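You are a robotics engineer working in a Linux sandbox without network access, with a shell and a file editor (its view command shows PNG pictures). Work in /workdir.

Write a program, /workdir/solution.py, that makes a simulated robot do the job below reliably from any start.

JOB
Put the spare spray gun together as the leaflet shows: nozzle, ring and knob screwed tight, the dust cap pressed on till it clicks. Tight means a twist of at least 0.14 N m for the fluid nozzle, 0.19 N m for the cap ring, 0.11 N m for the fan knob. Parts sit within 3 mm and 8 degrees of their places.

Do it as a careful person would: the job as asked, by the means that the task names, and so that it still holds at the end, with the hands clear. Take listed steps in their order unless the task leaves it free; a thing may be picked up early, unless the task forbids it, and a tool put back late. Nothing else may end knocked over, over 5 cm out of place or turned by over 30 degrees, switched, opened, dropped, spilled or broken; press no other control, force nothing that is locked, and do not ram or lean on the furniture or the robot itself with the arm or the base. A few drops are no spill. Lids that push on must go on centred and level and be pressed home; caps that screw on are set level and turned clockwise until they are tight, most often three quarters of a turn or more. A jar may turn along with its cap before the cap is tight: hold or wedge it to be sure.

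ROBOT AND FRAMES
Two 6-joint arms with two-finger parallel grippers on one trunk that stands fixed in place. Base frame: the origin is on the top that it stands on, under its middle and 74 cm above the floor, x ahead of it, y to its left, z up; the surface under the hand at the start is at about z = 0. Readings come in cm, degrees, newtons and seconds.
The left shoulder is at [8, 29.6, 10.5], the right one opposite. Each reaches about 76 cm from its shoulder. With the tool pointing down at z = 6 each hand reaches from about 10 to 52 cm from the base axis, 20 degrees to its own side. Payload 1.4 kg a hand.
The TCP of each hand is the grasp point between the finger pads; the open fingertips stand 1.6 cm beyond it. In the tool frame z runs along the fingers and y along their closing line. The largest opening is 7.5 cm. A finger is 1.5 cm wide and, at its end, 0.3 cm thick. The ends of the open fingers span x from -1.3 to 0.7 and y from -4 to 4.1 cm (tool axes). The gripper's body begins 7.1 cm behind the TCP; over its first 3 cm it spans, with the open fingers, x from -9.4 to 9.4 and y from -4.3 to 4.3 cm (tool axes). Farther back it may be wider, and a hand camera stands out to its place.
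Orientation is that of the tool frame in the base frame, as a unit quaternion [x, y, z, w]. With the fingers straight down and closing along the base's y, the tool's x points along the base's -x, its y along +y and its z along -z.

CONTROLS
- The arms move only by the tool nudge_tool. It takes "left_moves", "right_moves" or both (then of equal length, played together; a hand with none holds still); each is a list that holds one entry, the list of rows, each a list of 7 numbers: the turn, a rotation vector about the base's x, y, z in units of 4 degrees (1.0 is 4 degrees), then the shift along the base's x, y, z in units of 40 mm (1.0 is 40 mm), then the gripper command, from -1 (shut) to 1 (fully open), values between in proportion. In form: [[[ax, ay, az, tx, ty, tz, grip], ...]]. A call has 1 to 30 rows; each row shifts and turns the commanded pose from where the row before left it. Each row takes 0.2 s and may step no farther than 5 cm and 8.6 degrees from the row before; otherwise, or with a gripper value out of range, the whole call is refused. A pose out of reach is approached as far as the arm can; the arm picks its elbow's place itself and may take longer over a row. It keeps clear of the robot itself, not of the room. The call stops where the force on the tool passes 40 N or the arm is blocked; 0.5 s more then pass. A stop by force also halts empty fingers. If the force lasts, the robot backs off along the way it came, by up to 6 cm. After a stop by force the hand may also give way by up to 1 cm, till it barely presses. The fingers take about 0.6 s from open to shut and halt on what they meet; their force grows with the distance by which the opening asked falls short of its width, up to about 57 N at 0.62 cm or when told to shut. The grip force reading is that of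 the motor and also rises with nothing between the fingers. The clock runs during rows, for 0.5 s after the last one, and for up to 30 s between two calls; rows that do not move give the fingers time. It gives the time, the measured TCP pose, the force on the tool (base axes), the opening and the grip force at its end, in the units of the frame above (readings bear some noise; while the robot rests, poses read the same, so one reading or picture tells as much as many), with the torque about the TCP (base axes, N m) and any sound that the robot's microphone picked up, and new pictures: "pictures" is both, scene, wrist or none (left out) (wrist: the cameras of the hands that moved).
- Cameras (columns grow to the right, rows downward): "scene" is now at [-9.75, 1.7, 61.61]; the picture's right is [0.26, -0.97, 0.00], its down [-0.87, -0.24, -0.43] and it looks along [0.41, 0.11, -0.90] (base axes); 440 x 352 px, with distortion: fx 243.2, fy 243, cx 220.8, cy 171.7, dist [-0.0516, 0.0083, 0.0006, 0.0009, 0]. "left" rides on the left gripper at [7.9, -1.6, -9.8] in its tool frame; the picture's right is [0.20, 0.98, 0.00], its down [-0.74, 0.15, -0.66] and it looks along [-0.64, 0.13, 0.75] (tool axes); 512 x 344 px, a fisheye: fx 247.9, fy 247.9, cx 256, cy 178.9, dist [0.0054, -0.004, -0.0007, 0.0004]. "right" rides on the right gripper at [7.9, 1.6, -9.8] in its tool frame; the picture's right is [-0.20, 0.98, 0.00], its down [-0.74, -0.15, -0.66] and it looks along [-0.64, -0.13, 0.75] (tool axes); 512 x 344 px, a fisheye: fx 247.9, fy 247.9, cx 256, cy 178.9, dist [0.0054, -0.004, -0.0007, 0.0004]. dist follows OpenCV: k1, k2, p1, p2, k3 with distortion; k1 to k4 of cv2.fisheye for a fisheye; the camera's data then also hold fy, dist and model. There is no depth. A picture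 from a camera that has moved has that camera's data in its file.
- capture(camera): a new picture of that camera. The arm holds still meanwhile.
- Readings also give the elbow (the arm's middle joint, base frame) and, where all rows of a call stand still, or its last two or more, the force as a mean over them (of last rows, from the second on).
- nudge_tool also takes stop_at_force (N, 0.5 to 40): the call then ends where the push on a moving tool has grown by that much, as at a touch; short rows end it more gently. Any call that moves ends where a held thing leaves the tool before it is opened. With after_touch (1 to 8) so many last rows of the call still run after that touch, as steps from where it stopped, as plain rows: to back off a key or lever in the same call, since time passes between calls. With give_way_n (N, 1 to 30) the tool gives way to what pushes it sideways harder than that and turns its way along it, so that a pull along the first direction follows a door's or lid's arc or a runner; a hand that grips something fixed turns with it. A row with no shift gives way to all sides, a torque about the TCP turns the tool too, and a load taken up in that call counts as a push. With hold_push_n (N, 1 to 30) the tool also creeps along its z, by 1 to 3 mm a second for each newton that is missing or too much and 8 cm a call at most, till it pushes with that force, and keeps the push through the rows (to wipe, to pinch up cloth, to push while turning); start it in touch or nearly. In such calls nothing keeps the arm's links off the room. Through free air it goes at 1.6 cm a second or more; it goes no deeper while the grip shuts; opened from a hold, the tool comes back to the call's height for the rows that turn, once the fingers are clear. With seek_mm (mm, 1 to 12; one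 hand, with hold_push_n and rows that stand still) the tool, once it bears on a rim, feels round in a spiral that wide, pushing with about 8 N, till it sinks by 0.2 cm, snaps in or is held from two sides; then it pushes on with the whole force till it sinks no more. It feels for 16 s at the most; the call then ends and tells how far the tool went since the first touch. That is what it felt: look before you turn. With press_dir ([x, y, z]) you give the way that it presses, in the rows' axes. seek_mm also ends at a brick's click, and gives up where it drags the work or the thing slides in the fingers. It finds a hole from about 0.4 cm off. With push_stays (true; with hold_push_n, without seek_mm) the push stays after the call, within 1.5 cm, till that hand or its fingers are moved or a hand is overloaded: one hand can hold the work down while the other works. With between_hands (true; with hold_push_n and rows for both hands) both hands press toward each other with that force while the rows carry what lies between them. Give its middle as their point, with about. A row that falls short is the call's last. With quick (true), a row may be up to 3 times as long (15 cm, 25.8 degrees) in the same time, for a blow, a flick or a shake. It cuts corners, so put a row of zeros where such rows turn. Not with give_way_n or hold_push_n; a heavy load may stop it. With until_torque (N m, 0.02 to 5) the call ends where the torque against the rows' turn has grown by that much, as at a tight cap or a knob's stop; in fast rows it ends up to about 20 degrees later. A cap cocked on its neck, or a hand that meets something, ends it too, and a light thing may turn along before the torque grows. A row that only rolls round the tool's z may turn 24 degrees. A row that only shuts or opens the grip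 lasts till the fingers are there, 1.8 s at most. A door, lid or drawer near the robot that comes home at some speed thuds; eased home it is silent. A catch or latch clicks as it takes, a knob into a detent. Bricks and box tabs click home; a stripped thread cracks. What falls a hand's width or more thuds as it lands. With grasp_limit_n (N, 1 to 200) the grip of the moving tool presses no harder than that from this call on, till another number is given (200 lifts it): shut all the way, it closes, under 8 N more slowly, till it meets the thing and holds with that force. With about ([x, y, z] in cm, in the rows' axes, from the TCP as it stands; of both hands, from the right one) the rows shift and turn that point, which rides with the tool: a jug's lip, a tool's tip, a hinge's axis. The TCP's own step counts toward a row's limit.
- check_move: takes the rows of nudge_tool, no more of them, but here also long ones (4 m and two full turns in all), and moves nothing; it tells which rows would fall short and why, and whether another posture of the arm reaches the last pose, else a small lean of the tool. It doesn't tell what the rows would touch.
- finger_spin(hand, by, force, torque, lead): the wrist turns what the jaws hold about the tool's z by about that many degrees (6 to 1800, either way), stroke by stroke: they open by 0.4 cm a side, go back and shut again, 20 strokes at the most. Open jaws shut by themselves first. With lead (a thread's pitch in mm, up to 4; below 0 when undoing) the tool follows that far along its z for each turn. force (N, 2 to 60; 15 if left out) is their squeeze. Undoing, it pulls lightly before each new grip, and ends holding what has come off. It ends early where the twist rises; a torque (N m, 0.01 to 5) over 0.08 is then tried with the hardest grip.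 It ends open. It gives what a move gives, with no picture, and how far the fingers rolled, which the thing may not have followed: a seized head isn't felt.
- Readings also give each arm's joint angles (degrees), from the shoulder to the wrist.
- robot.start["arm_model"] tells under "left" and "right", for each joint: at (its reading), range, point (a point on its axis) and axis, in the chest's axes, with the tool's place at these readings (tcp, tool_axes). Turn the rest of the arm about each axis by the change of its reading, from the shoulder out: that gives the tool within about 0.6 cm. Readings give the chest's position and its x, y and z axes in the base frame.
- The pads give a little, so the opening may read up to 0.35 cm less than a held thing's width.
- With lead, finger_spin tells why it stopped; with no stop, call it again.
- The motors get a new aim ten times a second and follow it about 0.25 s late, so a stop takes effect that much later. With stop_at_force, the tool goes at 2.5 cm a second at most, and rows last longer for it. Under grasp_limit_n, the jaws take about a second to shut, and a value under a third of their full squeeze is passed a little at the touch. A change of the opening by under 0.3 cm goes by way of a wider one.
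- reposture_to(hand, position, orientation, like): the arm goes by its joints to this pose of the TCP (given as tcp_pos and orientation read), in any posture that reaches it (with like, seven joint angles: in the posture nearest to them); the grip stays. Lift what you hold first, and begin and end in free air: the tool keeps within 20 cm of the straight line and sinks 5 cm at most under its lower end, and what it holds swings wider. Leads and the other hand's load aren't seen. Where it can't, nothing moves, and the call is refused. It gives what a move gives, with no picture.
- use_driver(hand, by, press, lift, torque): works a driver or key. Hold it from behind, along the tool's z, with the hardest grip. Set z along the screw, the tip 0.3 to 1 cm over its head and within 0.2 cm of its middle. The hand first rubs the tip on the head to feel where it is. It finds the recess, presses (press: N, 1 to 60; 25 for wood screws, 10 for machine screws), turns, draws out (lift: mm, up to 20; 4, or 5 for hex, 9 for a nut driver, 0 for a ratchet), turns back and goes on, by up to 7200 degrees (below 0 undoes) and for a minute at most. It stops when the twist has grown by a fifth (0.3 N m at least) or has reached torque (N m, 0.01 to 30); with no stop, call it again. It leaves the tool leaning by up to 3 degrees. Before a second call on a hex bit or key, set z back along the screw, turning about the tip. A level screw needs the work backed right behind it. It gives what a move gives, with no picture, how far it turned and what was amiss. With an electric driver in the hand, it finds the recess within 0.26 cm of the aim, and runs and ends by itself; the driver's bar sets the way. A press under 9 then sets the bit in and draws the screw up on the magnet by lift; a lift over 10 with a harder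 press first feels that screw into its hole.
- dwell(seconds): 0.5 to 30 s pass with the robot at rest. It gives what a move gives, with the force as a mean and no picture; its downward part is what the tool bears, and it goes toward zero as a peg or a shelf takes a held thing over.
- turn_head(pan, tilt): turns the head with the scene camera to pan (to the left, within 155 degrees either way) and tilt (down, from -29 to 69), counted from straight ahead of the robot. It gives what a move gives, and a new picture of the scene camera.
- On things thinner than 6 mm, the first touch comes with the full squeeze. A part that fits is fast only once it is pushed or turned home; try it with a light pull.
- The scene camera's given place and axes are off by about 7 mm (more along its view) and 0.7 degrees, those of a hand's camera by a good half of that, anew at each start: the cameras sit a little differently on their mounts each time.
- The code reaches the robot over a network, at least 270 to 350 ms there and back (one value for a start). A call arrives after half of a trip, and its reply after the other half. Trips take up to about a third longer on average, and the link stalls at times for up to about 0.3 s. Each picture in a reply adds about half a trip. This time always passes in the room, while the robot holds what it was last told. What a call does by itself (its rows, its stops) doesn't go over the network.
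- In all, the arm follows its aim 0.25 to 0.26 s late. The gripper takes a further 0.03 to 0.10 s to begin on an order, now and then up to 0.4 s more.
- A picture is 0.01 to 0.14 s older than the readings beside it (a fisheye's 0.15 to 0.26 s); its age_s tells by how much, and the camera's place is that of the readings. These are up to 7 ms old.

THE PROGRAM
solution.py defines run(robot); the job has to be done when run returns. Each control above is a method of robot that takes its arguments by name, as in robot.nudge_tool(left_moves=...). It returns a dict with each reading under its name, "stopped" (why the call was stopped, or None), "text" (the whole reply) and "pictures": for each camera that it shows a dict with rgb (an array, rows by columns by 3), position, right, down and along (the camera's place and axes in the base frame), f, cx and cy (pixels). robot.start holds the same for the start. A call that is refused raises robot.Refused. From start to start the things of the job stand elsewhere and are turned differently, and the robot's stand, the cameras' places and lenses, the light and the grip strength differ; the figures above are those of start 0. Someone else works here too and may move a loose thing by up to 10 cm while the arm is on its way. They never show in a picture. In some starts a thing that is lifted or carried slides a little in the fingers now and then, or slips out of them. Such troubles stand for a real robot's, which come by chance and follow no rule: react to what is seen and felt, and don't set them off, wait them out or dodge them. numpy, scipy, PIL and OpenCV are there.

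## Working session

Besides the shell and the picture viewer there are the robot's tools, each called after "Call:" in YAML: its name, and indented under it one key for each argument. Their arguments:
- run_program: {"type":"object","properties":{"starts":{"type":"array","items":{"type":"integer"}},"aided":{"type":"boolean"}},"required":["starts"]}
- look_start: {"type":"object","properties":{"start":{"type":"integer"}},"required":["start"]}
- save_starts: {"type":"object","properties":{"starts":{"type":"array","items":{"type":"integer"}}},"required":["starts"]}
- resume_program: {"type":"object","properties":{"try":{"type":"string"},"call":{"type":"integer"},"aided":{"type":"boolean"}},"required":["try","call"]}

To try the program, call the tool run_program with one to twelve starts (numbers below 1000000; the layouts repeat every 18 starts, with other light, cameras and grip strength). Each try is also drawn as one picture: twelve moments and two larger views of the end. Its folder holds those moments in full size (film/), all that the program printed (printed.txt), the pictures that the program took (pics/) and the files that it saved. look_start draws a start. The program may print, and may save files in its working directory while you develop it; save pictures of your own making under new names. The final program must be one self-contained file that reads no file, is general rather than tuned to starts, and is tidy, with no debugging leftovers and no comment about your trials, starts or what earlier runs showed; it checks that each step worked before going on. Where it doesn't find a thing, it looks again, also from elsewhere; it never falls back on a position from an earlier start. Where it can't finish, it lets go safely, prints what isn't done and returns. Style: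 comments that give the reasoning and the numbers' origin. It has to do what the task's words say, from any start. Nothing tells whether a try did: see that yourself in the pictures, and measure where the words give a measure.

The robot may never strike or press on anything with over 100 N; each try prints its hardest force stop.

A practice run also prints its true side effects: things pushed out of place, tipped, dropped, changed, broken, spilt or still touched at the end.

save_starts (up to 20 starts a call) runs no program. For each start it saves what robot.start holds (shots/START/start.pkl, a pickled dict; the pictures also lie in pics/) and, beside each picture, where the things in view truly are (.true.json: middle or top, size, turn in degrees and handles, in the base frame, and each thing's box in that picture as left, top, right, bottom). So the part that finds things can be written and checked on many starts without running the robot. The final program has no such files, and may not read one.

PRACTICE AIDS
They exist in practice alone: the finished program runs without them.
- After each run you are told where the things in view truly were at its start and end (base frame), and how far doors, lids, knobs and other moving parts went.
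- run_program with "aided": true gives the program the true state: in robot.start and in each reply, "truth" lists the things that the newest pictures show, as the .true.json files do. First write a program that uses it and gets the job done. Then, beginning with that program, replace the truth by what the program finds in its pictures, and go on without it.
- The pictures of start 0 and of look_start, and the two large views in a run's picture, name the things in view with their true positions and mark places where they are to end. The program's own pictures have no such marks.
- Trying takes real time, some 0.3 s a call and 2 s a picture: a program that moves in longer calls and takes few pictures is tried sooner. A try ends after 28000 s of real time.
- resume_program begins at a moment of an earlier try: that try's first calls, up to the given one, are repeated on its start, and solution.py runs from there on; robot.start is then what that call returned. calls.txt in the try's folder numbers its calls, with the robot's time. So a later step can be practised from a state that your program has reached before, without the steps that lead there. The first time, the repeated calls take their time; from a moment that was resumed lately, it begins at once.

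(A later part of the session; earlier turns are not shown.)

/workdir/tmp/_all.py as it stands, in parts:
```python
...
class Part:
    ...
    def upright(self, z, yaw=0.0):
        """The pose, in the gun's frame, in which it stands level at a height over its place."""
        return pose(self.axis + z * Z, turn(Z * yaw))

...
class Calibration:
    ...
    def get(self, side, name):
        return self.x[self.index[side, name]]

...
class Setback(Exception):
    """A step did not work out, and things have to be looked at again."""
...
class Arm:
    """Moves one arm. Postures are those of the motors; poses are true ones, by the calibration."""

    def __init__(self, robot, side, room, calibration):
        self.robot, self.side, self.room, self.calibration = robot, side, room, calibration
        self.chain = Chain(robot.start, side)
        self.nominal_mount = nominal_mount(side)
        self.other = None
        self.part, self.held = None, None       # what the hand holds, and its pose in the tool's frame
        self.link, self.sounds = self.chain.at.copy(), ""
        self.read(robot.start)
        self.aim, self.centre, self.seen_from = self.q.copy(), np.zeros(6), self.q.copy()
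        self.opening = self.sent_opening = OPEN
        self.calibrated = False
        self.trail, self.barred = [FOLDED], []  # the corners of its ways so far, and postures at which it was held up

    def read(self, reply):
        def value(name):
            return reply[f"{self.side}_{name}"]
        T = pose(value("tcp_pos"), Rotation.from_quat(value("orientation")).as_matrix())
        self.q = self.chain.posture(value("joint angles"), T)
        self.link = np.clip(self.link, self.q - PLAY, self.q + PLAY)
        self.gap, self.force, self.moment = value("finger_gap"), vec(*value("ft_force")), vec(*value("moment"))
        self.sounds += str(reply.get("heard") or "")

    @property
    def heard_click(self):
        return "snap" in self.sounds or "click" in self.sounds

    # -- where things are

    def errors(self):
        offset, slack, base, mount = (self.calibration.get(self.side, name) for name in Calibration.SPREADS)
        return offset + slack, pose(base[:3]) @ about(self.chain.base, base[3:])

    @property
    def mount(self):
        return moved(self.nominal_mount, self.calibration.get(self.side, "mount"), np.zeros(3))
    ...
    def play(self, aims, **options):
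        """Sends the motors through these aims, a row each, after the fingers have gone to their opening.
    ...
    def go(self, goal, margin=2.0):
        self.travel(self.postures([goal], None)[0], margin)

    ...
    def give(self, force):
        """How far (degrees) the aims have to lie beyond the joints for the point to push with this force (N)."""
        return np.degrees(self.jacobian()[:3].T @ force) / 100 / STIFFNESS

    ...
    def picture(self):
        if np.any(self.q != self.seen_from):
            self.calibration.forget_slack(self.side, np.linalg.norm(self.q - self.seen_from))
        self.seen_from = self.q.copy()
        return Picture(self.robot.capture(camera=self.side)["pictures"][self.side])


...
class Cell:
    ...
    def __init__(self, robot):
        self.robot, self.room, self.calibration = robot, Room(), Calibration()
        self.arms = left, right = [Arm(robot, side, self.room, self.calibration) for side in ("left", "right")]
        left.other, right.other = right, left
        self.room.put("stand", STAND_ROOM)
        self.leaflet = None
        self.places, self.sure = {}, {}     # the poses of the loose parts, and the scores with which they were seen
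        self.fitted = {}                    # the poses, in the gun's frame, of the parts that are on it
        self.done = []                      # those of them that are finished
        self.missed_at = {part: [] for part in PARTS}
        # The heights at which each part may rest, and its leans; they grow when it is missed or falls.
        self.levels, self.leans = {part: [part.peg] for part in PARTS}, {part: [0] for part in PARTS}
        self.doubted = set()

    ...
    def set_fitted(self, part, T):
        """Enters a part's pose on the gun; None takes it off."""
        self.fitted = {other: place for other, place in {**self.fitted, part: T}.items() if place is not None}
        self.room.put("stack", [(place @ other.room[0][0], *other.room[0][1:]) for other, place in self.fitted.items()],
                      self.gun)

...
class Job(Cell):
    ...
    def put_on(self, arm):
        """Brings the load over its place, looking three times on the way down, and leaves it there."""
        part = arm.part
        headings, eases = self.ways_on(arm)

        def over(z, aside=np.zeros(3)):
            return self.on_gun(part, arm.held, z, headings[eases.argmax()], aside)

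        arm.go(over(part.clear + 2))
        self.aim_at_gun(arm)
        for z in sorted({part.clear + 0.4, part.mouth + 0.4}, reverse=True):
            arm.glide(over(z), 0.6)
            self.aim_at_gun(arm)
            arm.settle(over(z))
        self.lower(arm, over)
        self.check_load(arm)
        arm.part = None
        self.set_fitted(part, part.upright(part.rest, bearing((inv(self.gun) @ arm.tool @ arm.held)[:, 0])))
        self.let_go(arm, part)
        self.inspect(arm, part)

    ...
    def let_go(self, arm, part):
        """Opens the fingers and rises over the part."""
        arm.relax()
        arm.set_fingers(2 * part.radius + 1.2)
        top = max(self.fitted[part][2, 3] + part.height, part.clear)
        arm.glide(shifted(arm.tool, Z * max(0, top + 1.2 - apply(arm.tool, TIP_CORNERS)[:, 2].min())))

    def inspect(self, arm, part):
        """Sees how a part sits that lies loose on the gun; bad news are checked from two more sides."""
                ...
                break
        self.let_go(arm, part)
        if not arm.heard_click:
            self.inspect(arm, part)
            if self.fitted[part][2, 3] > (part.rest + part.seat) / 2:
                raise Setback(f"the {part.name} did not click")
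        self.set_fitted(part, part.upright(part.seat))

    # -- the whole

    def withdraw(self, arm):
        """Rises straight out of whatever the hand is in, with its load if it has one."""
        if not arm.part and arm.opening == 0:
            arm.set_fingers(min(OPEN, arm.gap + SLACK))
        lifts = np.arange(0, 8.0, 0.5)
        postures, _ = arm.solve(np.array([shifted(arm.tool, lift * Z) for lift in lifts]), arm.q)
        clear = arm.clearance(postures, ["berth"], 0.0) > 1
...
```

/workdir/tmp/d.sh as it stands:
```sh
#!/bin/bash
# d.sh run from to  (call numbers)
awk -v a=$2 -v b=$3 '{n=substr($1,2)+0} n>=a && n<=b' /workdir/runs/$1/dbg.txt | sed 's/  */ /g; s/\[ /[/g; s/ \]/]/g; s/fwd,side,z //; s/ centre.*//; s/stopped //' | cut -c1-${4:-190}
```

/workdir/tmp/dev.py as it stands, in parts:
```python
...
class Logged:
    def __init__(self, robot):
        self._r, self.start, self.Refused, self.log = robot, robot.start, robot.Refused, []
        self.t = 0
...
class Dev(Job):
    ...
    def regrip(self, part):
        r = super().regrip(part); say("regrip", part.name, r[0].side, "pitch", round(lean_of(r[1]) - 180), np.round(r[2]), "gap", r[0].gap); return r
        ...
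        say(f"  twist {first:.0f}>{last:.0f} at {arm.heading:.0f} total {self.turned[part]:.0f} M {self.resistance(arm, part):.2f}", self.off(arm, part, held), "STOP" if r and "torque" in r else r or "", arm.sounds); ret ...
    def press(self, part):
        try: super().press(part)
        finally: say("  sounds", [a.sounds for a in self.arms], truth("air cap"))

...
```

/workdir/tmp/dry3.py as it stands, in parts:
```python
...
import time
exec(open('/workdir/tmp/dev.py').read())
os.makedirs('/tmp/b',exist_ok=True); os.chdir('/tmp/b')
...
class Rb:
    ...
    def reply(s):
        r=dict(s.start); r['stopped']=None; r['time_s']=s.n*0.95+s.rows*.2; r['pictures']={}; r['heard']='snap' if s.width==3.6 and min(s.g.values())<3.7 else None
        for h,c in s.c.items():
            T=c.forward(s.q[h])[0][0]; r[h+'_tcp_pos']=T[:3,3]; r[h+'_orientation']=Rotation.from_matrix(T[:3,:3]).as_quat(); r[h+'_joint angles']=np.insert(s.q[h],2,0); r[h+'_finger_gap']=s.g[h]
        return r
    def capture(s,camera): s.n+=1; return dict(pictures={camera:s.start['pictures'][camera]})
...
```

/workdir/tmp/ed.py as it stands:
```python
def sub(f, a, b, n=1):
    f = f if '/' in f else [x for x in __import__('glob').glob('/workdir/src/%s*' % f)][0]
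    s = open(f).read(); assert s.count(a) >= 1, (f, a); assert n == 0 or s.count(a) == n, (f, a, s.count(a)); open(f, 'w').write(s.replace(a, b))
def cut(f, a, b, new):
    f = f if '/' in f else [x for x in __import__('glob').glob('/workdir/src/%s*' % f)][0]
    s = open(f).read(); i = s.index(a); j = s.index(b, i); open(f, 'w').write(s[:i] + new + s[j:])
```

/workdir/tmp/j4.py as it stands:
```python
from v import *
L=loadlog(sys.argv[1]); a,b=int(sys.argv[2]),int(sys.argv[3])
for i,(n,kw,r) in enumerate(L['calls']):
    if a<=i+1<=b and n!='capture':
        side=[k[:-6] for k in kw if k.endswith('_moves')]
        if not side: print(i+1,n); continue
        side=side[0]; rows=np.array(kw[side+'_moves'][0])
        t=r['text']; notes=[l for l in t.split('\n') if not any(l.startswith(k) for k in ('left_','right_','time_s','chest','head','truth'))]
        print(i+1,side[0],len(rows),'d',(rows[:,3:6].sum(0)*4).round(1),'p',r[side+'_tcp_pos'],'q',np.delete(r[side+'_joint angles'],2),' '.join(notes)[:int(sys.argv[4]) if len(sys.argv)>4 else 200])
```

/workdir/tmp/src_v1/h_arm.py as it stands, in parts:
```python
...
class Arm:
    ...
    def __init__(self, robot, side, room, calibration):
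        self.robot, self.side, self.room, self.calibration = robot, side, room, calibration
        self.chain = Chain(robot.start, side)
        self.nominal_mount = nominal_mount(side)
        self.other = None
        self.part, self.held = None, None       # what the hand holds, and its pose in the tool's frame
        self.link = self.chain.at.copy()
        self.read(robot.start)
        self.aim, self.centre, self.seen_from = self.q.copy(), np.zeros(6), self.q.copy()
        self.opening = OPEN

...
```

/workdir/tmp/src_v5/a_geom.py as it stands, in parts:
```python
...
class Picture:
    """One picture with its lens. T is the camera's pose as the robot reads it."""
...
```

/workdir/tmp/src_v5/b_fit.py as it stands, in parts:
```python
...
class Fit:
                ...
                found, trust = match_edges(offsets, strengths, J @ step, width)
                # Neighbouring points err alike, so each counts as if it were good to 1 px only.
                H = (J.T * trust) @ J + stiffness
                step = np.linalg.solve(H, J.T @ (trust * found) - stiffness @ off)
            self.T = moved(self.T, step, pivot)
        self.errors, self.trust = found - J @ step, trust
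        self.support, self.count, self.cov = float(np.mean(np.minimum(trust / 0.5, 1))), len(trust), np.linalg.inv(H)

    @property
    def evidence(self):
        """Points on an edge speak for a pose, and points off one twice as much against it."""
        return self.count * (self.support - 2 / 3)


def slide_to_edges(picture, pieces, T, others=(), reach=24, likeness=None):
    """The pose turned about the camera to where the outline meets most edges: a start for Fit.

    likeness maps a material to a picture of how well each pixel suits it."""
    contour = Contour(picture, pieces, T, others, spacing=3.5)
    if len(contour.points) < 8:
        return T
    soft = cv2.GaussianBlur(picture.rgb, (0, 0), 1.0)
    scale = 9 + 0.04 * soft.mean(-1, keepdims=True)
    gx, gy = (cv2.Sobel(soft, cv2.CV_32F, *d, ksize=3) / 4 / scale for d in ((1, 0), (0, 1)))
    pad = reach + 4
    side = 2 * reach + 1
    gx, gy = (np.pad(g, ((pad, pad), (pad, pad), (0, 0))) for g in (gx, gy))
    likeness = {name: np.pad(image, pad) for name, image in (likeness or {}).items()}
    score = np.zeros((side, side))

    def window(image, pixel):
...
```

```bash
cd /workdir; tmp/d.sh 023_start24 346 470 190 | grep -v twist; python tmp/j4.py 023_start24 356 359; python tmp/j4.py 023_start24 378 383
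```

```text
[346 748s] sounds ['snap', ''] TRUE [30.5, 19.0, 17.8] foot 16.0 yaw -92.0 tilt 1
[346 748s] PRINT the dust cap is on
[346 748s] plan fan knob 0.57 left heading -63 pitch 10 [30.08 3.29 1.03] foot -0.07 lean 0 yaw -0
[346 748s] take fan knob
[348 754s] look 0.97 [28.66 2.67 0.88] foot -0.23 lean 0 yaw -0 TRUE [28.3, 3.4, 1.1] foot 0.0 yaw 75.0 tilt 0
[350 757s] look 0.96 [28.71 2.74 1.] foot -0.11 lean 0 yaw 0 TRUE [28.3, 3.4, 1.1] foot 0.0 yaw 75.0 tilt 0
[352 759s] look 0.95 [28.68 2.8 1.11] foot 0.00 lean 0 yaw 0 TRUE [28.3, 3.4, 1.1] foot 0.0 yaw 75.0 tilt 0
[356 766s] shut 2.26 30 F [-0.1 -0.4 0.4]
[358 770s] PRINT the left arm in row 4 (left hand): the held thing left the tool; the commanded pose is now the measured one
[359 771s] PRINT the fan knob slipped out of the fingers
[360 773s] search fan knob
[362 776s] found [24.12 3.63 1.04] foot 2.14 lean 180 yaw -180 0.83 TRUE [23.7, 4.0, 1.1] foot 0.0 yaw 96.0 tilt 180
[362 776s] examine fan knob
[368 795s] lies [24.07 3.38 0.99] foot 2.09 lean 180 yaw -180 0.89 TRUE [23.7, 4.0, 1.1] foot 0.0 yaw 96.0 tilt 180
[368 795s] plan fan knob 0.00063 left heading -36 pitch 40 [24.07 3.38 0.99] foot 2.09 lean 180 yaw -180
[368 795s] take fan knob
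[370 805s] look 0.87 [24.3 3.45 0.99] foot 2.09 lean 180 yaw -180 TRUE [23.7, 4.0, 1.1] foot 0.0 yaw 96.0 tilt 180
[372 807s] look 0.84 [24.35 3.55 1.06] foot 2.16 lean 180 yaw -180 TRUE [23.7, 4.0, 1.1] foot 0.0 yaw 96.0 tilt 180
[374 809s] look 0.41 [24.26 3.43 1.1] foot 2.20 lean 180 yaw -180 TRUE [23.7, 4.0, 1.1] foot 0.0 yaw 96.0 tilt 180
[378 816s] shut 2.24 30 F [-1.9 2.6 5.5]
[381 820s] load True change [0.02 0.02 -0.03 -0.67 0.98 -0.] 2.24 TRUE [23.5, 5.0, 3.4] foot 2.2 yaw 98.0 tilt 177
[381 820s] put down fan knob
[381 820s] plan fan knob 0.00045 left heading -116 pitch 40 [16. 8. 1.21] foot 1.21 lean 90 yaw 154
[381 820s] plan fan knob 3.7e-06 left heading 53 pitch -10 [20. 36. 1.21] foot 1.21 lean 90 yaw -37
[381 820s] plan fan knob 5.8e-06 right heading 50 pitch 40 [28. 4. 1.21] foot 1.21 lean 90 yaw 140
[381 820s] plan fan knob 8.4e-06 left heading 6 pitch 15 [16. -4. 1.21] foot 1.21 lean 90 yaw -84
[381 820s] plan fan knob 0.00045 left heading -86 pitch 40 [20. 20. 1.21] foot 1.21 lean 90 yaw -176
[381 820s] plan fan knob 9e-06 left heading -65 pitch 25 [28. 32. 1.21] foot 1.21 lean 90 yaw 25
[382 832s] PRINT the left arm in row 11 (left hand): the held thing left the tool; the commanded pose is now the measured one
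[383 834s] PRINT the fan knob slipped out of the fingers
[384 835s] search fan knob
[386 839s] found [15.42 7.14 1.] foot 2.11 lean 180 yaw -180 0.87 TRUE [15.0, 7.4, 1.1] foot 0.0 yaw 78.0 tilt 180
[386 839s] examine fan knob
[393 860s] lies [15.4 7.05 0.97] foot 2.07 lean 180 yaw 180 0.84 TRUE [15.0, 7.4, 1.1] foot 0.0 yaw 78.0 tilt 180
[393 860s] plan fan knob 0.00063 left heading -38 pitch 40 [15.4 7.05 0.97] foot 2.07 lean 180 yaw 180
[393 860s] take fan knob
[395 875s] look 0.74 [15.42 6.98 1.04] foot 2.15 lean 179 yaw -180 TRUE [15.0, 7.4, 1.1] foot 0.0 yaw 78.0 tilt 180
[397 877s] look 0.79 [15.49 7.03 1.11] foot 2.21 lean 179 yaw -180 TRUE [15.0, 7.4, 1.1] foot 0.0 yaw 78.0 tilt 180
[399 880s] look 0.49 [15.71 7.05 1.11] foot 2.22 lean 180 yaw -180 TRUE [15.0, 7.4, 1.1] foot 0.0 yaw 78.0 tilt 180
[403 886s] shut 2.29 30 F [-1.3 0.9 6.5]
[406 890s] load True change [-0.07 -0.04 -0.02 -0.64 0.99 -0.] 2.29 TRUE [14.9, 8.0, 4.7] foot 3.6 yaw 78.0 tilt 178
[406 890s] put down fan knob
[406 890s] plan fan knob 0.00044 left heading -115 pitch 40 [16. 8. 1.21] foot 1.21 lean 90 yaw 155
[406 890s] plan fan knob 3.6e-06 left heading 53 pitch -10 [20. 36. 1.21] foot 1.21 lean 90 yaw -37
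[406 890s] plan fan knob 5.9e-06 right heading 50 pitch 40 [28. 4. 1.21] foot 1.21 lean 90 yaw 140
[406 890s] plan fan knob 8.3e-06 left heading -174 pitch 25 [16. -4. 1.21] foot 1.21 lean 90 yaw -84
[406 890s] plan fan knob 0.00043 left heading -95 pitch 40 [20. 20. 1.21] foot 1.21 lean 90 yaw 175
[406 890s] plan fan knob 9.2e-06 left heading -65 pitch 25 [28. 32. 1.21] foot 1.21 lean 90 yaw 25
[411 912s] at [20. 20. 1.21] foot 1.21 lean 90 yaw 175
[411 912s] examine fan knob
[419 934s] lies [20.81 19.67 0.95] foot 0.96 lean 90 yaw -95 0.95 TRUE [20.1, 19.8, 1.2] foot -0.4 yaw -3.0 tilt 90
[419 934s] plan fan knob 0.00031 left heading -95 pitch 40 [20.81 19.67 0.95] foot 0.96 lean 90 yaw -95
[419 934s] take fan knob
[421 946s] look 0.96 [20.86 19.27 1.09] foot 1.10 lean 90 yaw -95 TRUE [20.1, 19.8, 1.2] foot -0.4 yaw -3.0 tilt 90
[423 948s] look 0.94 [20.84 19.12 1.11] foot 1.12 lean 90 yaw -95 TRUE [20.1, 19.8, 1.2] foot -0.4 yaw -3.0 tilt 90
[425 950s] look 0.30 [20.83 18.72 1.18] foot 1.19 lean 90 yaw -95 TRUE [20.1, 19.8, 1.2] foot -0.4 yaw -3.0 tilt 90
[429 958s] shut 2.26 30 F [0.6 0.6 1.1]
[432 961s] load True change [0.29 -0.09 -0.7 0.01 -2.01 0.01] 2.26 TRUE [19.9, 19.9, 5.8] foot 4.3 yaw -3.0 tilt 90
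[432 961s] put down fan knob
[432 961s] plan fan knob 0.59 left heading -76 pitch 10 [16. 8. 1.1] foot 0.00 lean 0 yaw -25
[432 961s] plan fan knob 0.56 left heading 83 pitch 10 [20. 36. 1.1] foot 0.00 lean 0 yaw -86
[432 961s] plan fan knob 0.52 left heading -75 pitch 10 [28. 4. 1.1] foot 0.00 lean 0 yaw 41
[432 961s] plan fan knob 0.59 left heading -49 pitch 10 [16. -4. 1.1] foot 0.00 lean 0 yaw -163
[432 961s] plan fan knob 0.51 right heading 89 pitch 40 [20. 20. 1.1] foot 0.00 lean 0 yaw 75
[432 961s] plan fan knob 0.59 left heading 20 pitch 10 [28. 32. 1.1] foot 0.00 lean 0 yaw -74
[438 987s] at [16. -4. 1.1] foot 0.00 lean 0 yaw -163
[438 987s] examine fan knob
[444 1004s] lies [16.5 -4.53 0.94] foot -0.17 lean 0 yaw 0 0.94 TRUE [16.2, -3.7, 1.1] foot 0.0 yaw 122.0 tilt 0
[444 1004s] plan fan knob 0.58 left heading -78 pitch 10 [16.5 -4.53 0.94] foot -0.17 lean 0 yaw 0
[444 1004s] take fan knob
[446 1016s] look 0.92 [16.48 -4.11 0.99] foot -0.11 lean 0 yaw 0 TRUE [16.2, -3.7, 1.1] foot 0.0 yaw 122.0 tilt 0
[448 1018s] look 0.94 [16.4 -4.22 1.01] foot -0.10 lean 0 yaw -0 TRUE [16.2, -3.7, 1.1] foot 0.0 yaw 122.0 tilt 0
[450 1020s] look 0.49 [16.41 -4.14 1.16] foot 0.06 lean 0 yaw -0 TRUE [16.2, -3.7, 1.1] foot 0.0 yaw 122.0 tilt 0
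[454 1027s] shut 2.26 30 F [1. -2.4 0.]
[457 1031s] load True change [-0.01 0.05 0.08 0.4 0.07 0.01] 2.26 TRUE [16.4, -4.0, 6.1] foot 5.0 yaw 122.0 tilt 2
[459 1035s] load True change [0.01 0.02 0.05 0.12 0.03 0.] [-0.33 0.16 15.3] lean [0.18 -0.67] yaw 8 F [1.1 -2.6 0.] gap 2.26 TRUE [30.5, 12.9, 16.5] foot 15.4 yaw 129.0 tilt 2
[461 1037s] load True change [0.01 0.02 0.03 0.7 0.16 0.01] [-0.13 0.04 13.65] lean [0.86 -0.11] yaw 9 F [3.5 -1.6 1.] gap 2.26 TRUE [30.5, 12.6, 14.8] foot 13.7 yaw 129.0 tilt 1
[463 1040s] from [-0. -0.03 13.63] lean [-0.12 -0.29] yaw 8 F [0.6 -0.3 -0.4] gap 2.26
[464 1042s] sink [0.02 0.06 13.] lean [-0.13 0.04] yaw 9 F [0.8 -2.1 1.8] gap 2.26
[465 1044s] sink [0.15 0.06 12.48] lean [-0.26 -0.05] yaw 9 F [3.6 -2.1 4.6] gap 2.26
[469 1048s] sits fan knob [0.01 -6.65 13.64] foot 12.54 lean 0 yaw 9 TRUE [30.5, 12.4, 13.7] foot 12.6 yaw 129.0 tilt 0
356 l 2 d [0. 0. 0.] p [28.93, 4.43, 2.25] q [ 49.2  22.1 100.9  50.2  88.3 -14.7] left joints allow a turn about the tool's z of: [100.0, -140.0]
357 l 4 d [ 0.1 -0.1  1.6] p [28.94, 4.39, 3.53] q [ 49.2  21.6  98.6  53.4  88.3 -14.7] left joints allow a turn about the tool's z of: [100.0, -140.0]
358 l 4 d [-0.1  0.1  3.6] p [28.98, 4.4, 7.3] q [ 49.1  19.8  92.3  61.4  88.3 -14.7] left joints allow a turn about the tool's z of: [100.0, -140.0] stopped in row 4 (left hand): the held thing left the tool; the commanded pose is now the measured one
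359 l 3 d [0. 0. 0.] p [28.98, 4.41, 7.31] q [ 49.1  19.8  92.3  61.4  88.3 -14.7] left joints allow a turn about the tool's z of: [100.0, -140.0]
378 l 2 d [0. 0. 0.] p [24.74, 5.04, 1.03] q [ 59.5  -5.1 142.6   6.8 106.5  17.3] left joints allow a turn about the tool's z of: [140.0, -100.0]
379 l 5 d [ 0.4 -0.4  1.6] p [24.65, 5.41, 1.16] q [ 59.2  -5.2 141.7   9.3 106.3  17.3] left joints allow a turn about the tool's z of: [140.0, -100.0]
380 l 4 d [-0.1  0.4  2.4] p [24.36, 5.9, 3.5] q [ 59.   -8.2 137.3  18.7 106.   17.1] left joints allow a turn about the tool's z of: [140.0, -100.0]
382 l 18 d [-3.9 14.5  1.8] p [22.54, 14.86, 4.88] q [ 57.6  -0.6 125.1  53.6 109.8  -3.3] left joints allow a turn about the tool's z of: [120.0, -130.0] stopped in row 11 (left hand): the held thing left the tool; the commanded pose is now the measured one
383 l 3 d [0. 0. 0.] p [22.54, 14.87, 4.88] q [ 57.6  -0.6 125.1  53.7 109.8  -3.3] left joints allow a turn about the tool's z of: [120.0, -130.0]
```

```bash
cd /workdir; for s in 3 5 7 10 11 17 14 19 20 24 30 34; do echo "== $s"; grep -B4 "screwed" runs/023_start$s/dbg.txt | grep "twist\|screwed" | awk '/twist/{for(i=1;i<=NF;i++){if($i=="total")t=$(i+1); if($i=="M")m=$(i+1)}; printf "%s:%s ", t, m} /screwed/{print $4,$5}'; done
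```

```text
== 3
1103:0.34 1105:0.34 1107:0.47 1109:0.43 fluid nozzle
1081:0.33 1084:0.33 1085:0.74 cap ring
2176:-0.05 2177:0.26 2179:0.27 2180:0.60 fan knob
== 5
1100:0.32 1103:0.31 1105:0.37 1107:0.47 fluid nozzle
1086:0.29 1088:0.46 1089:0.73 cap ring
2179:0.30 2182:0.21 2183:0.42 2185:0.59 fan knob
== 7
1103:0.31 1105:0.39 1108:0.41 1110:0.44 fluid nozzle
1078:0.41 1080:0.41 1081:0.84 cap ring
2165:0.24 2168:0.22 2170:0.43 2172:0.48 fan knob
== 10
1099:0.32 1101:0.42 1104:0.37 1106:0.48 fluid nozzle
1080:0.33 1082:0.39 1083:0.79 cap ring
2170:0.21 2172:0.24 2174:0.38 2175:0.65 fan knob
== 11
1103:0.26 1105:0.41 1108:0.39 1110:0.54 fluid nozzle
1074:0.39 1076:0.44 1078:0.62 cap ring
2159:0.24 2162:0.28 2164:0.39 2166:0.51 fan knob
== 17
1102:0.37 1104:0.37 1106:0.36 1108:0.60 fluid nozzle
1079:0.42 1082:0.39 1082:1.03 cap ring
2172:0.24 2175:0.20 2177:0.25 2179:0.50 fan knob
== 14
1109:0.38 1111:0.37 1113:0.46 1116:0.43 fluid nozzle
1080:0.35 1082:0.36 1084:0.70 cap ring
2182:0.20 2185:0.20 2186:0.48 2188:0.56 fan knob
== 19
1104:0.33 1106:0.36 1108:0.43 1111:0.53 fluid nozzle
1080:0.38 1083:0.42 1084:0.70 cap ring
2164:0.26 2167:0.24 2169:0.23 2170:0.68 fan knob
== 20
1098:0.23 1100:0.28 1102:0.54 1105:0.34 fluid nozzle
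1084:0.36 1085:0.62 1087:0.75 cap ring
2171:0.23 2174:0.24 2175:0.45 2178:0.53 fan knob
== 24
1105:0.38 1107:0.33 1110:0.43 1112:0.44 fluid nozzle
1073:0.37 1075:0.35 1076:0.86 cap ring
2164:0.20 2167:0.21 2169:0.49 2171:0.60 fan knob
== 30
1098:0.32 1100:0.33 1102:0.40 1104:0.45 fluid nozzle
1076:0.35 1079:0.36 1079:0.81 cap ring
2151:0.17 2153:0.36 2155:0.53 fan knob
== 34
1104:0.32 1106:0.35 1109:0.44 1111:0.46 fluid nozzle
1089:0.35 1091:0.54 1092:0.84 cap ring
2173:0.21 2175:0.43 2177:0.52 fan knob
```

```bash
cd /workdir; cat > tmp/e1.py <<'EOF'
import sys; sys.path.insert(0,'/workdir/tmp')
from ed import *
sub('h_', "    def __init__(self, robot, side, room, calibration):\n        self.robot, self.side, self.room, self.calibration = robot, side, room, calibration\n",
 "    def __init__(self, robot, side, room, calibration, sounds):\n        self.robot, self.side, self.room, self.calibration, self.sounds = robot, side, room, calibration, sounds\n")
sub('h_', "        self.link, self.sounds = self.chain.at.copy(), \"\"\n", "        self.link = self.chain.at.copy()\n")
cut('h_', '        self.sounds += str(', '    # -- where things are', '''        self.listen(reply)

    def listen(self, reply):
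        self.sounds.extend(re.findall("snap|click|pop", str(reply.get("heard"))))

''')
sub('h_', '''        return Picture(self.robot.capture(camera=self.side)["pictures"][self.side])''', '''        reply = self.robot.capture(camera=self.side)
        self.listen(reply)
        return Picture(reply["pictures"][self.side])''')
sub('i_', '''        self.arms = left, right = [Arm(robot, side, self.room, self.calibration) for side in ("left", "right")]
''', '''        self.sounds = []                    # the clicks and pops heard since the last part was brought to the gun
        self.arms = left, right = [Arm(robot, side, self.room, self.calibration, self.sounds) for side in ("left", "right")]
''')
sub('k_', '''        arm.go(over(part.clear + 2))
''', '''        arm.go(over(part.clear + 2))
        self.sounds.clear()
''')
cut('k_', "    def press(self, part):", "    # -- the whole", '''    @property
    def clicked(self):
        """The cap may click while it is only being set down; a pop means that it has come off again."""
        return bool(self.sounds) and self.sounds[-1] != "pop"

    def press(self, part):
        """Presses the part down a little harder each time, till after it has clicked; that takes some 11 N."""
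        arm, _, _ = self.regrip(part)
        slack = arm.aim.copy()
        for force in (8, 14, 20, 26, 32):
            clicked_before = self.clicked
            arm.play([*np.linspace(arm.aim, slack + arm.give(-Z * force), 4)[1:]])
            if clicked_before and self.clicked and force > 11:
                break
        self.let_go(arm, part)
        if not self.clicked:
            self.inspect(arm, part)
            if self.fitted[part][2, 3] > (part.rest + part.seat) / 2:
                raise Setback(f"the {part.name} did not click")
        self.set_fitted(part, part.upright(part.seat))

''')
sub('/workdir/tmp/dev.py', '[a.sounds for a in self.arms]', 'self.sounds')
EOF
python tmp/e1.py; cat src/a_geom.py src/b_fit.py
```

```text
from copy import copy
from functools import lru_cache, partial

import cv2
import numpy as np
from scipy.sparse.csgraph import dijkstra
from scipy.spatial import ConvexHull
from scipy.spatial.distance import cdist
from scipy.spatial.transform import Rotation

X, Y, Z = np.eye(3)


# ---------------------------------------------------------------- poses (4 x 4, cm)

def vec(*values):
    return np.array(values, float)


def unit(v):
    return v / (np.linalg.norm(v, axis=-1, keepdims=True) + 1e-12)


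def turn(rotvec_deg):
    return Rotation.from_rotvec(rotvec_deg, degrees=True).as_matrix()


def rotvec(R):
    return Rotation.from_matrix(R[:3, :3]).as_rotvec(degrees=True)


def pose(p=(0, 0, 0), R=np.eye(3)):
    T = np.eye(4)
    T[:3, :3], T[:3, 3] = R, p
    return T


def inv(T):
    return pose(-T[:3, :3].T @ T[:3, 3], T[:3, :3].T)


def apply(T, points):
    return np.asarray(points, float) @ T[:3, :3].T + T[:3, 3]


def shifted(T, d):
    return pose(T[:3, 3] + d, T[:3, :3])


def about(point, rotvec_deg):
    """The motion that turns everything about a point."""
    R = turn(rotvec_deg)
    return pose(point - R @ point, R)


def bearing(v):
    return np.degrees(np.arctan2(v[1], v[0]))


def wrap(angle, period=360.0):
    return (angle + period / 2) % period - period / 2


def angle_between(a, b):
    return np.degrees(np.arccos(np.clip(unit(a) @ unit(b), -1, 1)))


def swing(a, b):
    """The shortest rotation vector that takes direction a to b."""
    return unit(np.cross(a, b)) * angle_between(a, b)


# ---------------------------------------------------------------- pictures

class Picture:
    """One picture with its lens. T is the camera's pose as the robot reads it."""

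    def __init__(self, data):
        u, _, v = np.linalg.svd(np.array([data["right"], data["down"], data["along"]], float).T)
        self.T = pose(data["position"], u @ v)
        self.f = vec(data["f"], data.get("fy", data["f"]))
        self.c = vec(data["cx"], data["cy"])
        self.k = np.array(data["dist"], float)
        self.fisheye = data["model"] == "fisheye"
        self.rgb = np.ascontiguousarray(data["rgb"]).astype(np.float32)
        self.size = vec(*self.rgb.shape[1::-1])

    def project(self, points):
        """Pixels of points that are given in the camera's frame."""
        x, y, z = np.moveaxis(points, -1, 0)
        k = self.k
        if self.fisheye:
            r = np.hypot(x, y) + 1e-12
            t = np.arctan2(r, z)
            s = np.minimum(t * t, 2.0)
            g = t * (1 + s * (k[0] + s * (k[1] + s * (k[2] + s * k[3])))) / r
            return np.stack([x * g, y * g], -1) * self.f + self.c
        x, y = x / np.maximum(z, 1e-3), y / np.maximum(z, 1e-3)
        s = np.minimum(x * x + y * y, 3.0)
        g = 1 + s * (k[0] + s * (k[1] + s * k[4]))
        return np.stack([x * g + 2 * k[2] * x * y + k[3] * (s + 2 * x * x),
                         y * g + k[2] * (s + 2 * y * y) + 2 * k[3] * x * y], -1) * self.f + self.c

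    def rays(self, pixels):
        """Unit rays in the camera's frame: the projection, undone step by step."""
        goal = (np.asarray(pixels, float) - self.c) / self.f
        m = goal.copy()
        for _ in range(3 if self.fisheye else 8):
            r = np.linalg.norm(m, axis=-1, keepdims=True) + 1e-12
            ray = (np.concatenate([m * np.sin(r) / r, np.cos(r)], -1) if self.fisheye
                   else unit(np.concatenate([m, np.ones_like(r)], -1)))
            m = m + goal - (self.project(ray) - self.c) / self.f
        return ray

    def inside(self, pixels, border=3):
        """The fisheye's round frame lies 262 px from the picture's middle."""
        ok = np.all((pixels > border) & (pixels < self.size - 1 - border), -1)
        return ok & (np.linalg.norm(pixels - self.c, axis=-1) < 255) if self.fisheye else ok

    def sample(self, pixels, image=None):
        image = self.rgb if image is None else image
        grid = pixels.reshape(-1, pixels.shape[-2] if pixels.ndim > 2 else 1, 2).astype(np.float32)
        values = cv2.remap(image, grid, None, cv2.INTER_CUBIC, borderMode=cv2.BORDER_REPLICATE)
        return values.reshape(pixels.shape[:-1] + image.shape[2:])


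# ---------------------------------------------------------------- shapes

class Solid:
    """A convex piece of one material. Its outline is traced unless it only hides things."""

    def __init__(self, points, material, traced=True):
        hull = ConvexHull(points)
        self.points = np.asarray(points, float)[hull.vertices]
        self.planes = np.unique(hull.equations.round(5), axis=0)
        self.middle = self.points.mean(0)
        self.radius = np.linalg.norm(self.points - self.middle, axis=1).max()
        self.material, self.traced = material, traced

    def placed(self, T):
        twin = copy(self)
        twin.points, twin.middle, twin.planes = apply(T, self.points), apply(T, self.middle), self.planes @ inv(T)
        return twin

    def depth(self, eye, rays):
        """How far each ray from the eye goes till it enters; infinite where it misses."""
        out = np.full(len(rays), np.inf)
        near = np.linalg.norm(np.cross(rays, self.middle - eye), axis=1) < self.radius
        if near.any():
            slope = rays[near] @ self.planes[:, :3].T
            t = -(self.planes[:, :3] @ eye + self.planes[:, 3]) / np.where(np.abs(slope) < 1e-9, 1e-9, slope)
            enter = np.where(slope < -1e-9, t, -np.inf).max(1)
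            leave = np.where(slope < -1e-9, np.inf, t).min(1)
            out[near] = np.where((enter < leave) & (enter > 0), enter, np.inf)
        return out

    def outline(self, eye):
        """The corners of the silhouette as the eye sees it, in their order."""
        w = unit(self.middle - eye)
        u = unit(np.cross(w, X if abs(w[0]) < 0.8 else Y))
        d = self.points - eye
        flat = np.stack([d @ u, d @ np.cross(w, u)], -1) / np.maximum(d @ w, 1e-3)[:, None]
        return self.points[cv2.convexHull((1000 * flat).astype(np.float32), returnPoints=False)[:, 0]]


class Mark:
    """A closed line on a flat face: the rim of a hole or of a label."""

    def __init__(self, points, normal, material):
        self.points, self.normal, self.material = np.asarray(points, float), np.asarray(normal, float), material
        self.middle = self.points.mean(0)

    def faces(self, eye):
        return unit(eye - self.middle) @ self.normal > 0.2


def circle(radius, z, n=40, at=(0, 0)):
    a = np.arange(n) * 2 * np.pi / n
    return np.stack([at[0] + radius * np.cos(a), at[1] + radius * np.sin(a), np.full(n, z)], -1)


def lathe(profile, material, n=40, at=(0, 0), traced=True):
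    """A turned piece from its (radius, height) corners."""
    return Solid(np.vstack([circle(r, z, n, at) for r, z in profile]), material, traced)


def block(xs, ys, zs, material, bevel=0.0, traced=True):
    """A box whose edges are rounded with the given radius."""
    round_ = np.unique(unit(vec(*np.ndindex(3, 3, 3))[1:]).round(6), axis=0) if bevel else np.zeros((1, 3))
    low, high = np.array([xs, ys, zs], float).T
    corners = [np.where(side, high - bevel, low + bevel) + bevel * round_ * np.where(side, 1, -1)
               for side in np.ndindex(2, 2, 2)]
    return Solid(np.vstack(corners), material, traced)


def box(xs, ys, zs, frame=np.eye(4)):
    """An obstacle: its pose, its half sizes, and a radius that is added sideways."""
    low, high = np.array([xs, ys, zs], float).T
    return frame @ pose((low + high) / 2), (high - low) / 2, 0.0


def pillar(radius, zs, at=(0, 0)):
    return pose((at[0], at[1], np.mean(zs))), vec(0, 0, (zs[1] - zs[0]) / 2), radius


def first_hit(scene, rays):
    """Depth, and piece, that each ray meets first. A scene lists (pieces, pose in the camera's frame)."""
    depth, hit = np.full(len(rays), np.inf), np.full(len(rays), None)
    for pieces, T in scene:
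        eye, local = inv(T)[:3, 3], rays @ T[:3, :3]
        for piece in pieces:
            if isinstance(piece, Solid):
                d = piece.depth(eye, local)
                hit[d < depth] = piece
                depth = np.minimum(depth, d)
    return depth, hit


# ---------------------------------------------------------------- fitting shapes to edges

class Contour:
    """Points along the visible edges of a shape, with their outward normals in the picture."""

    def __init__(self, picture, pieces, T, others=(), spacing=2.5):
        eye = inv(T)[:3, 3]
        points, tangents, owners = [np.zeros((0, 3))], [np.zeros((0, 3))], []
        for piece in pieces:
            if isinstance(piece, Solid):
                if not piece.traced:
                    continue
                corners = piece.outline(eye)
            elif piece.faces(eye):
                corners = piece.points
            else:
                continue
            corners = np.vstack([corners, corners[:1]])
            rays = unit(corners - eye)
            along = np.r_[0, np.cumsum(np.linalg.norm(np.diff(rays, axis=0), axis=1))] * picture.f[0]
            at = np.arange(0.5, max(along[-1] // spacing, 16)) * along[-1] / max(along[-1] // spacing, 16)
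            i = np.searchsorted(along, at) - 1
            step = corners[i + 1] - corners[i]
            points.append(corners[i] + step * ((at - along[i]) / (along[i + 1] - along[i]))[:, None])
            outward = np.cross(rays[0], rays[1]) @ (piece.middle - eye) < 0
            tangents.append(unit(step) * (1 if outward else -1))
            owners += [piece] * len(at)
        points, tangents, owners = np.vstack(points), np.vstack(tangents), np.array(owners, object)
        seen = apply(T, points)
        pixels = picture.project(seen)
        t = unit(picture.project(apply(T, points + 0.01 * tangents)) - pixels)
        normals = np.stack([-t[:, 1], t[:, 0]], -1)
        # An edge counts where its own piece shows just inside it, and other material just outside.
        scene = [(pieces, T), *others]
        distance = np.linalg.norm(seen, axis=1)
        inner_depth, inner = first_hit(scene, picture.rays(pixels - 0.8 * normals))
        outer_depth, outer = first_hit(scene, picture.rays(pixels + 1.8 * normals))
        keep = picture.inside(pixels)
        for i, piece in enumerate(owners):
            if isinstance(piece, Solid):
                keep[i] &= inner[i] is piece and outer_depth[i] > distance[i] - 0.6
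                keep[i] &= outer[i] is None or outer[i].material != piece.material
            else:
                keep[i] &= min(inner_depth[i], outer_depth[i]) > distance[i] - 0.6
        self.points, self.pixels, self.normals = points[keep], pixels[keep], normals[keep]
        self.owners = owners[keep]
        self.materials = np.array([piece.material for piece in self.owners], str)


def edges_along(picture, contour, reach):
    """The four strongest colour steps within reach of each point: offsets (px) and strengths (0 to 1)."""
    steps = np.arange(-reach - 1.5, reach + 1.51, 0.5)
    n = contour.normals[:, None]
    line = contour.pixels[:, None] + steps[:, None] * n
    colours = sum(picture.sample(line + side * n[..., ::-1] * (1, -1)) for side in (-0.9, 0, 0.9)) / 3
    # Steps are judged against the local brightness, so that shade does not hide an edge.
    slope = np.linalg.norm(colours[:, 3:] + colours[:, 2:-1] - colours[:, 1:-2] - colours[:, :-3], axis=-1) / 2
    a, b, c = slope[:, :-2], slope[:, 1:-1], slope[:, 2:]
    offset = (steps[2:-3] + 0.25) + 0.25 * (a - c) / np.minimum(a - 2 * b + c, -1e-6)
    level = b / (9 + 0.04 * colours[:, 2:-3].mean(-1))
    strength = np.where((b > a) & (b >= c), level ** 2 / (1 + level ** 2), 0)
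    strength *= np.minimum(1, 1.8 * b / (b.max(1, keepdims=True) + 1e-6)) ** 0.5
    best = np.argsort(-strength, axis=1)[:, :4]
    return np.take_along_axis(offset, best, 1), np.take_along_axis(strength, best, 1)


def match_edges(offsets, strengths, expected, width):
    """For each point the likeliest edge near its expected offset, and how much to trust it."""
    likely = strengths * np.exp(-0.5 * ((offsets - expected[:, None]) / width) ** 2)
    pick = likely.argmax(1)[:, None]
    top = np.take_along_axis(likely, pick, 1)[:, 0]
    trust = top * top / (likely.sum(1) + 0.08) / (top + 0.25)
    return np.take_along_axis(offsets, pick, 1)[:, 0], trust


def pixel_jacobian(picture, contour, T, pivot):
    """Pixels along each normal for a shift (cm) and a turn (degrees) about the pivot, in the shape's axes."""
    seen = apply(T, contour.points)
    by_shift = np.stack([((picture.project(seen + 0.01 * T[:3, i]) - contour.pixels) * contour.normals).sum(1)
                         for i in range(3)], -1) / 0.01
    return np.hstack([by_shift, np.radians(np.cross(contour.points - pivot, by_shift))])


def moved(T, step, pivot):
    return T @ pose(step[:3]) @ about(pivot, step[3:])


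def difference(T0, T, pivot):
    D = inv(T0) @ T
    return np.r_[apply(D, pivot) - pivot, rotvec(D)]


def turned_spread(axes, spread):
    """The covariance of shifts and turns whose spreads are given along these axes (columns)."""
    both = np.kron(np.eye(2), axes)
    return both @ np.diag(np.square(spread)) @ both.T


class Fit:
    """The pose of a shape in a picture that best lays its edges on the picture's.

    spread: how far the pose may be from the prior (three shifts in cm, three turns in degrees).
    support: the share of the outline that lies on an edge; cov: the uncertainty that remains."""

    def __init__(self, picture, pieces, prior, spread, others=(), pivot=(0, 0, 0), start=None, reach=6):
        pivot = np.asarray(pivot, float)
        spread = np.asarray(spread, float)
        stiffness = np.linalg.inv(spread) if spread.ndim == 2 else np.diag(1 / spread ** 2)
        self.T = prior if start is None else start
        self.support, self.count, self.cov = 0.0, 0, np.linalg.inv(stiffness)
        for reach, widths in ((reach, np.geomspace(reach / 2, 1.2, 6)), (3, (1.2, 1, 0.8)), (2, (0.8, 0.7, 0.7))):
            self.contour = Contour(picture, pieces, self.T, others)
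            if len(self.contour.points) < 8:
                self.support = 0.0
                return
            offsets, strengths = edges_along(picture, self.contour, reach)
            J = pixel_jacobian(picture, self.contour, self.T, pivot)
            off, step = difference(prior, self.T, pivot), np.zeros(6)
            for width in np.repeat(widths, 2):
                found, trust = match_edges(offsets, strengths, J @ step, width)
                # Neighbouring points err alike, so each counts as if it were good to 1 px only.
                H = (J.T * trust) @ J + stiffness
                step = np.linalg.solve(H, J.T @ (trust * found) - stiffness @ off)
            self.T = moved(self.T, step, pivot)
        self.errors, self.trust = found - J @ step, trust
        self.support, self.count, self.cov = float(np.mean(np.minimum(trust / 0.5, 1))), len(trust), np.linalg.inv(H)

    @property
    def evidence(self):
        """Points on an edge speak for a pose, and points off one twice as much against it."""
        return self.count * (self.support - 2 / 3)


def slide_to_edges(picture, pieces, T, others=(), reach=24, likeness=None):
    """The pose turned about the camera to where the outline meets most edges: a start for Fit.

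    likeness maps a material to a picture of how well each pixel suits it."""
    contour = Contour(picture, pieces, T, others, spacing=3.5)
    if len(contour.points) < 8:
        return T
    soft = cv2.GaussianBlur(picture.rgb, (0, 0), 1.0)
    scale = 9 + 0.04 * soft.mean(-1, keepdims=True)
    gx, gy = (cv2.Sobel(soft, cv2.CV_32F, *d, ksize=3) / 4 / scale for d in ((1, 0), (0, 1)))
    pad = reach + 4
    side = 2 * reach + 1
    gx, gy = (np.pad(g, ((pad, pad), (pad, pad), (0, 0))) for g in (gx, gy))
    likeness = {name: np.pad(image, pad) for name, image in (likeness or {}).items()}
    score = np.zeros((side, side))

    def window(image, pixel):
        u, v = np.rint(pixel).astype(int) + 4
        return image[v:v + side, u:u + side]

    for pixel, n, material in zip(contour.pixels, contour.normals, contour.materials):
        level = ((window(gx, pixel) * n[0] + window(gy, pixel) * n[1]) ** 2).sum(-1)
        score += level / (1 + level)
        if material in likeness:
            score += window(likeness[material], pixel - 2.5 * n) - window(likeness[material], pixel + 2.5 * n)
    shifts = np.moveaxis(np.mgrid[-reach:reach + 1, -reach:reach + 1], 0, -1)[..., ::-1]
    score *= 1 - 0.1 * (shifts ** 2).sum(-1) / reach ** 2
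    shift = shifts[np.unravel_index(score.argmax(), score.shape)]
    middle = contour.pixels.mean(0)
    return pose(R=turn(swing(picture.rays(middle), picture.rays(middle + shift)))) @ T
```

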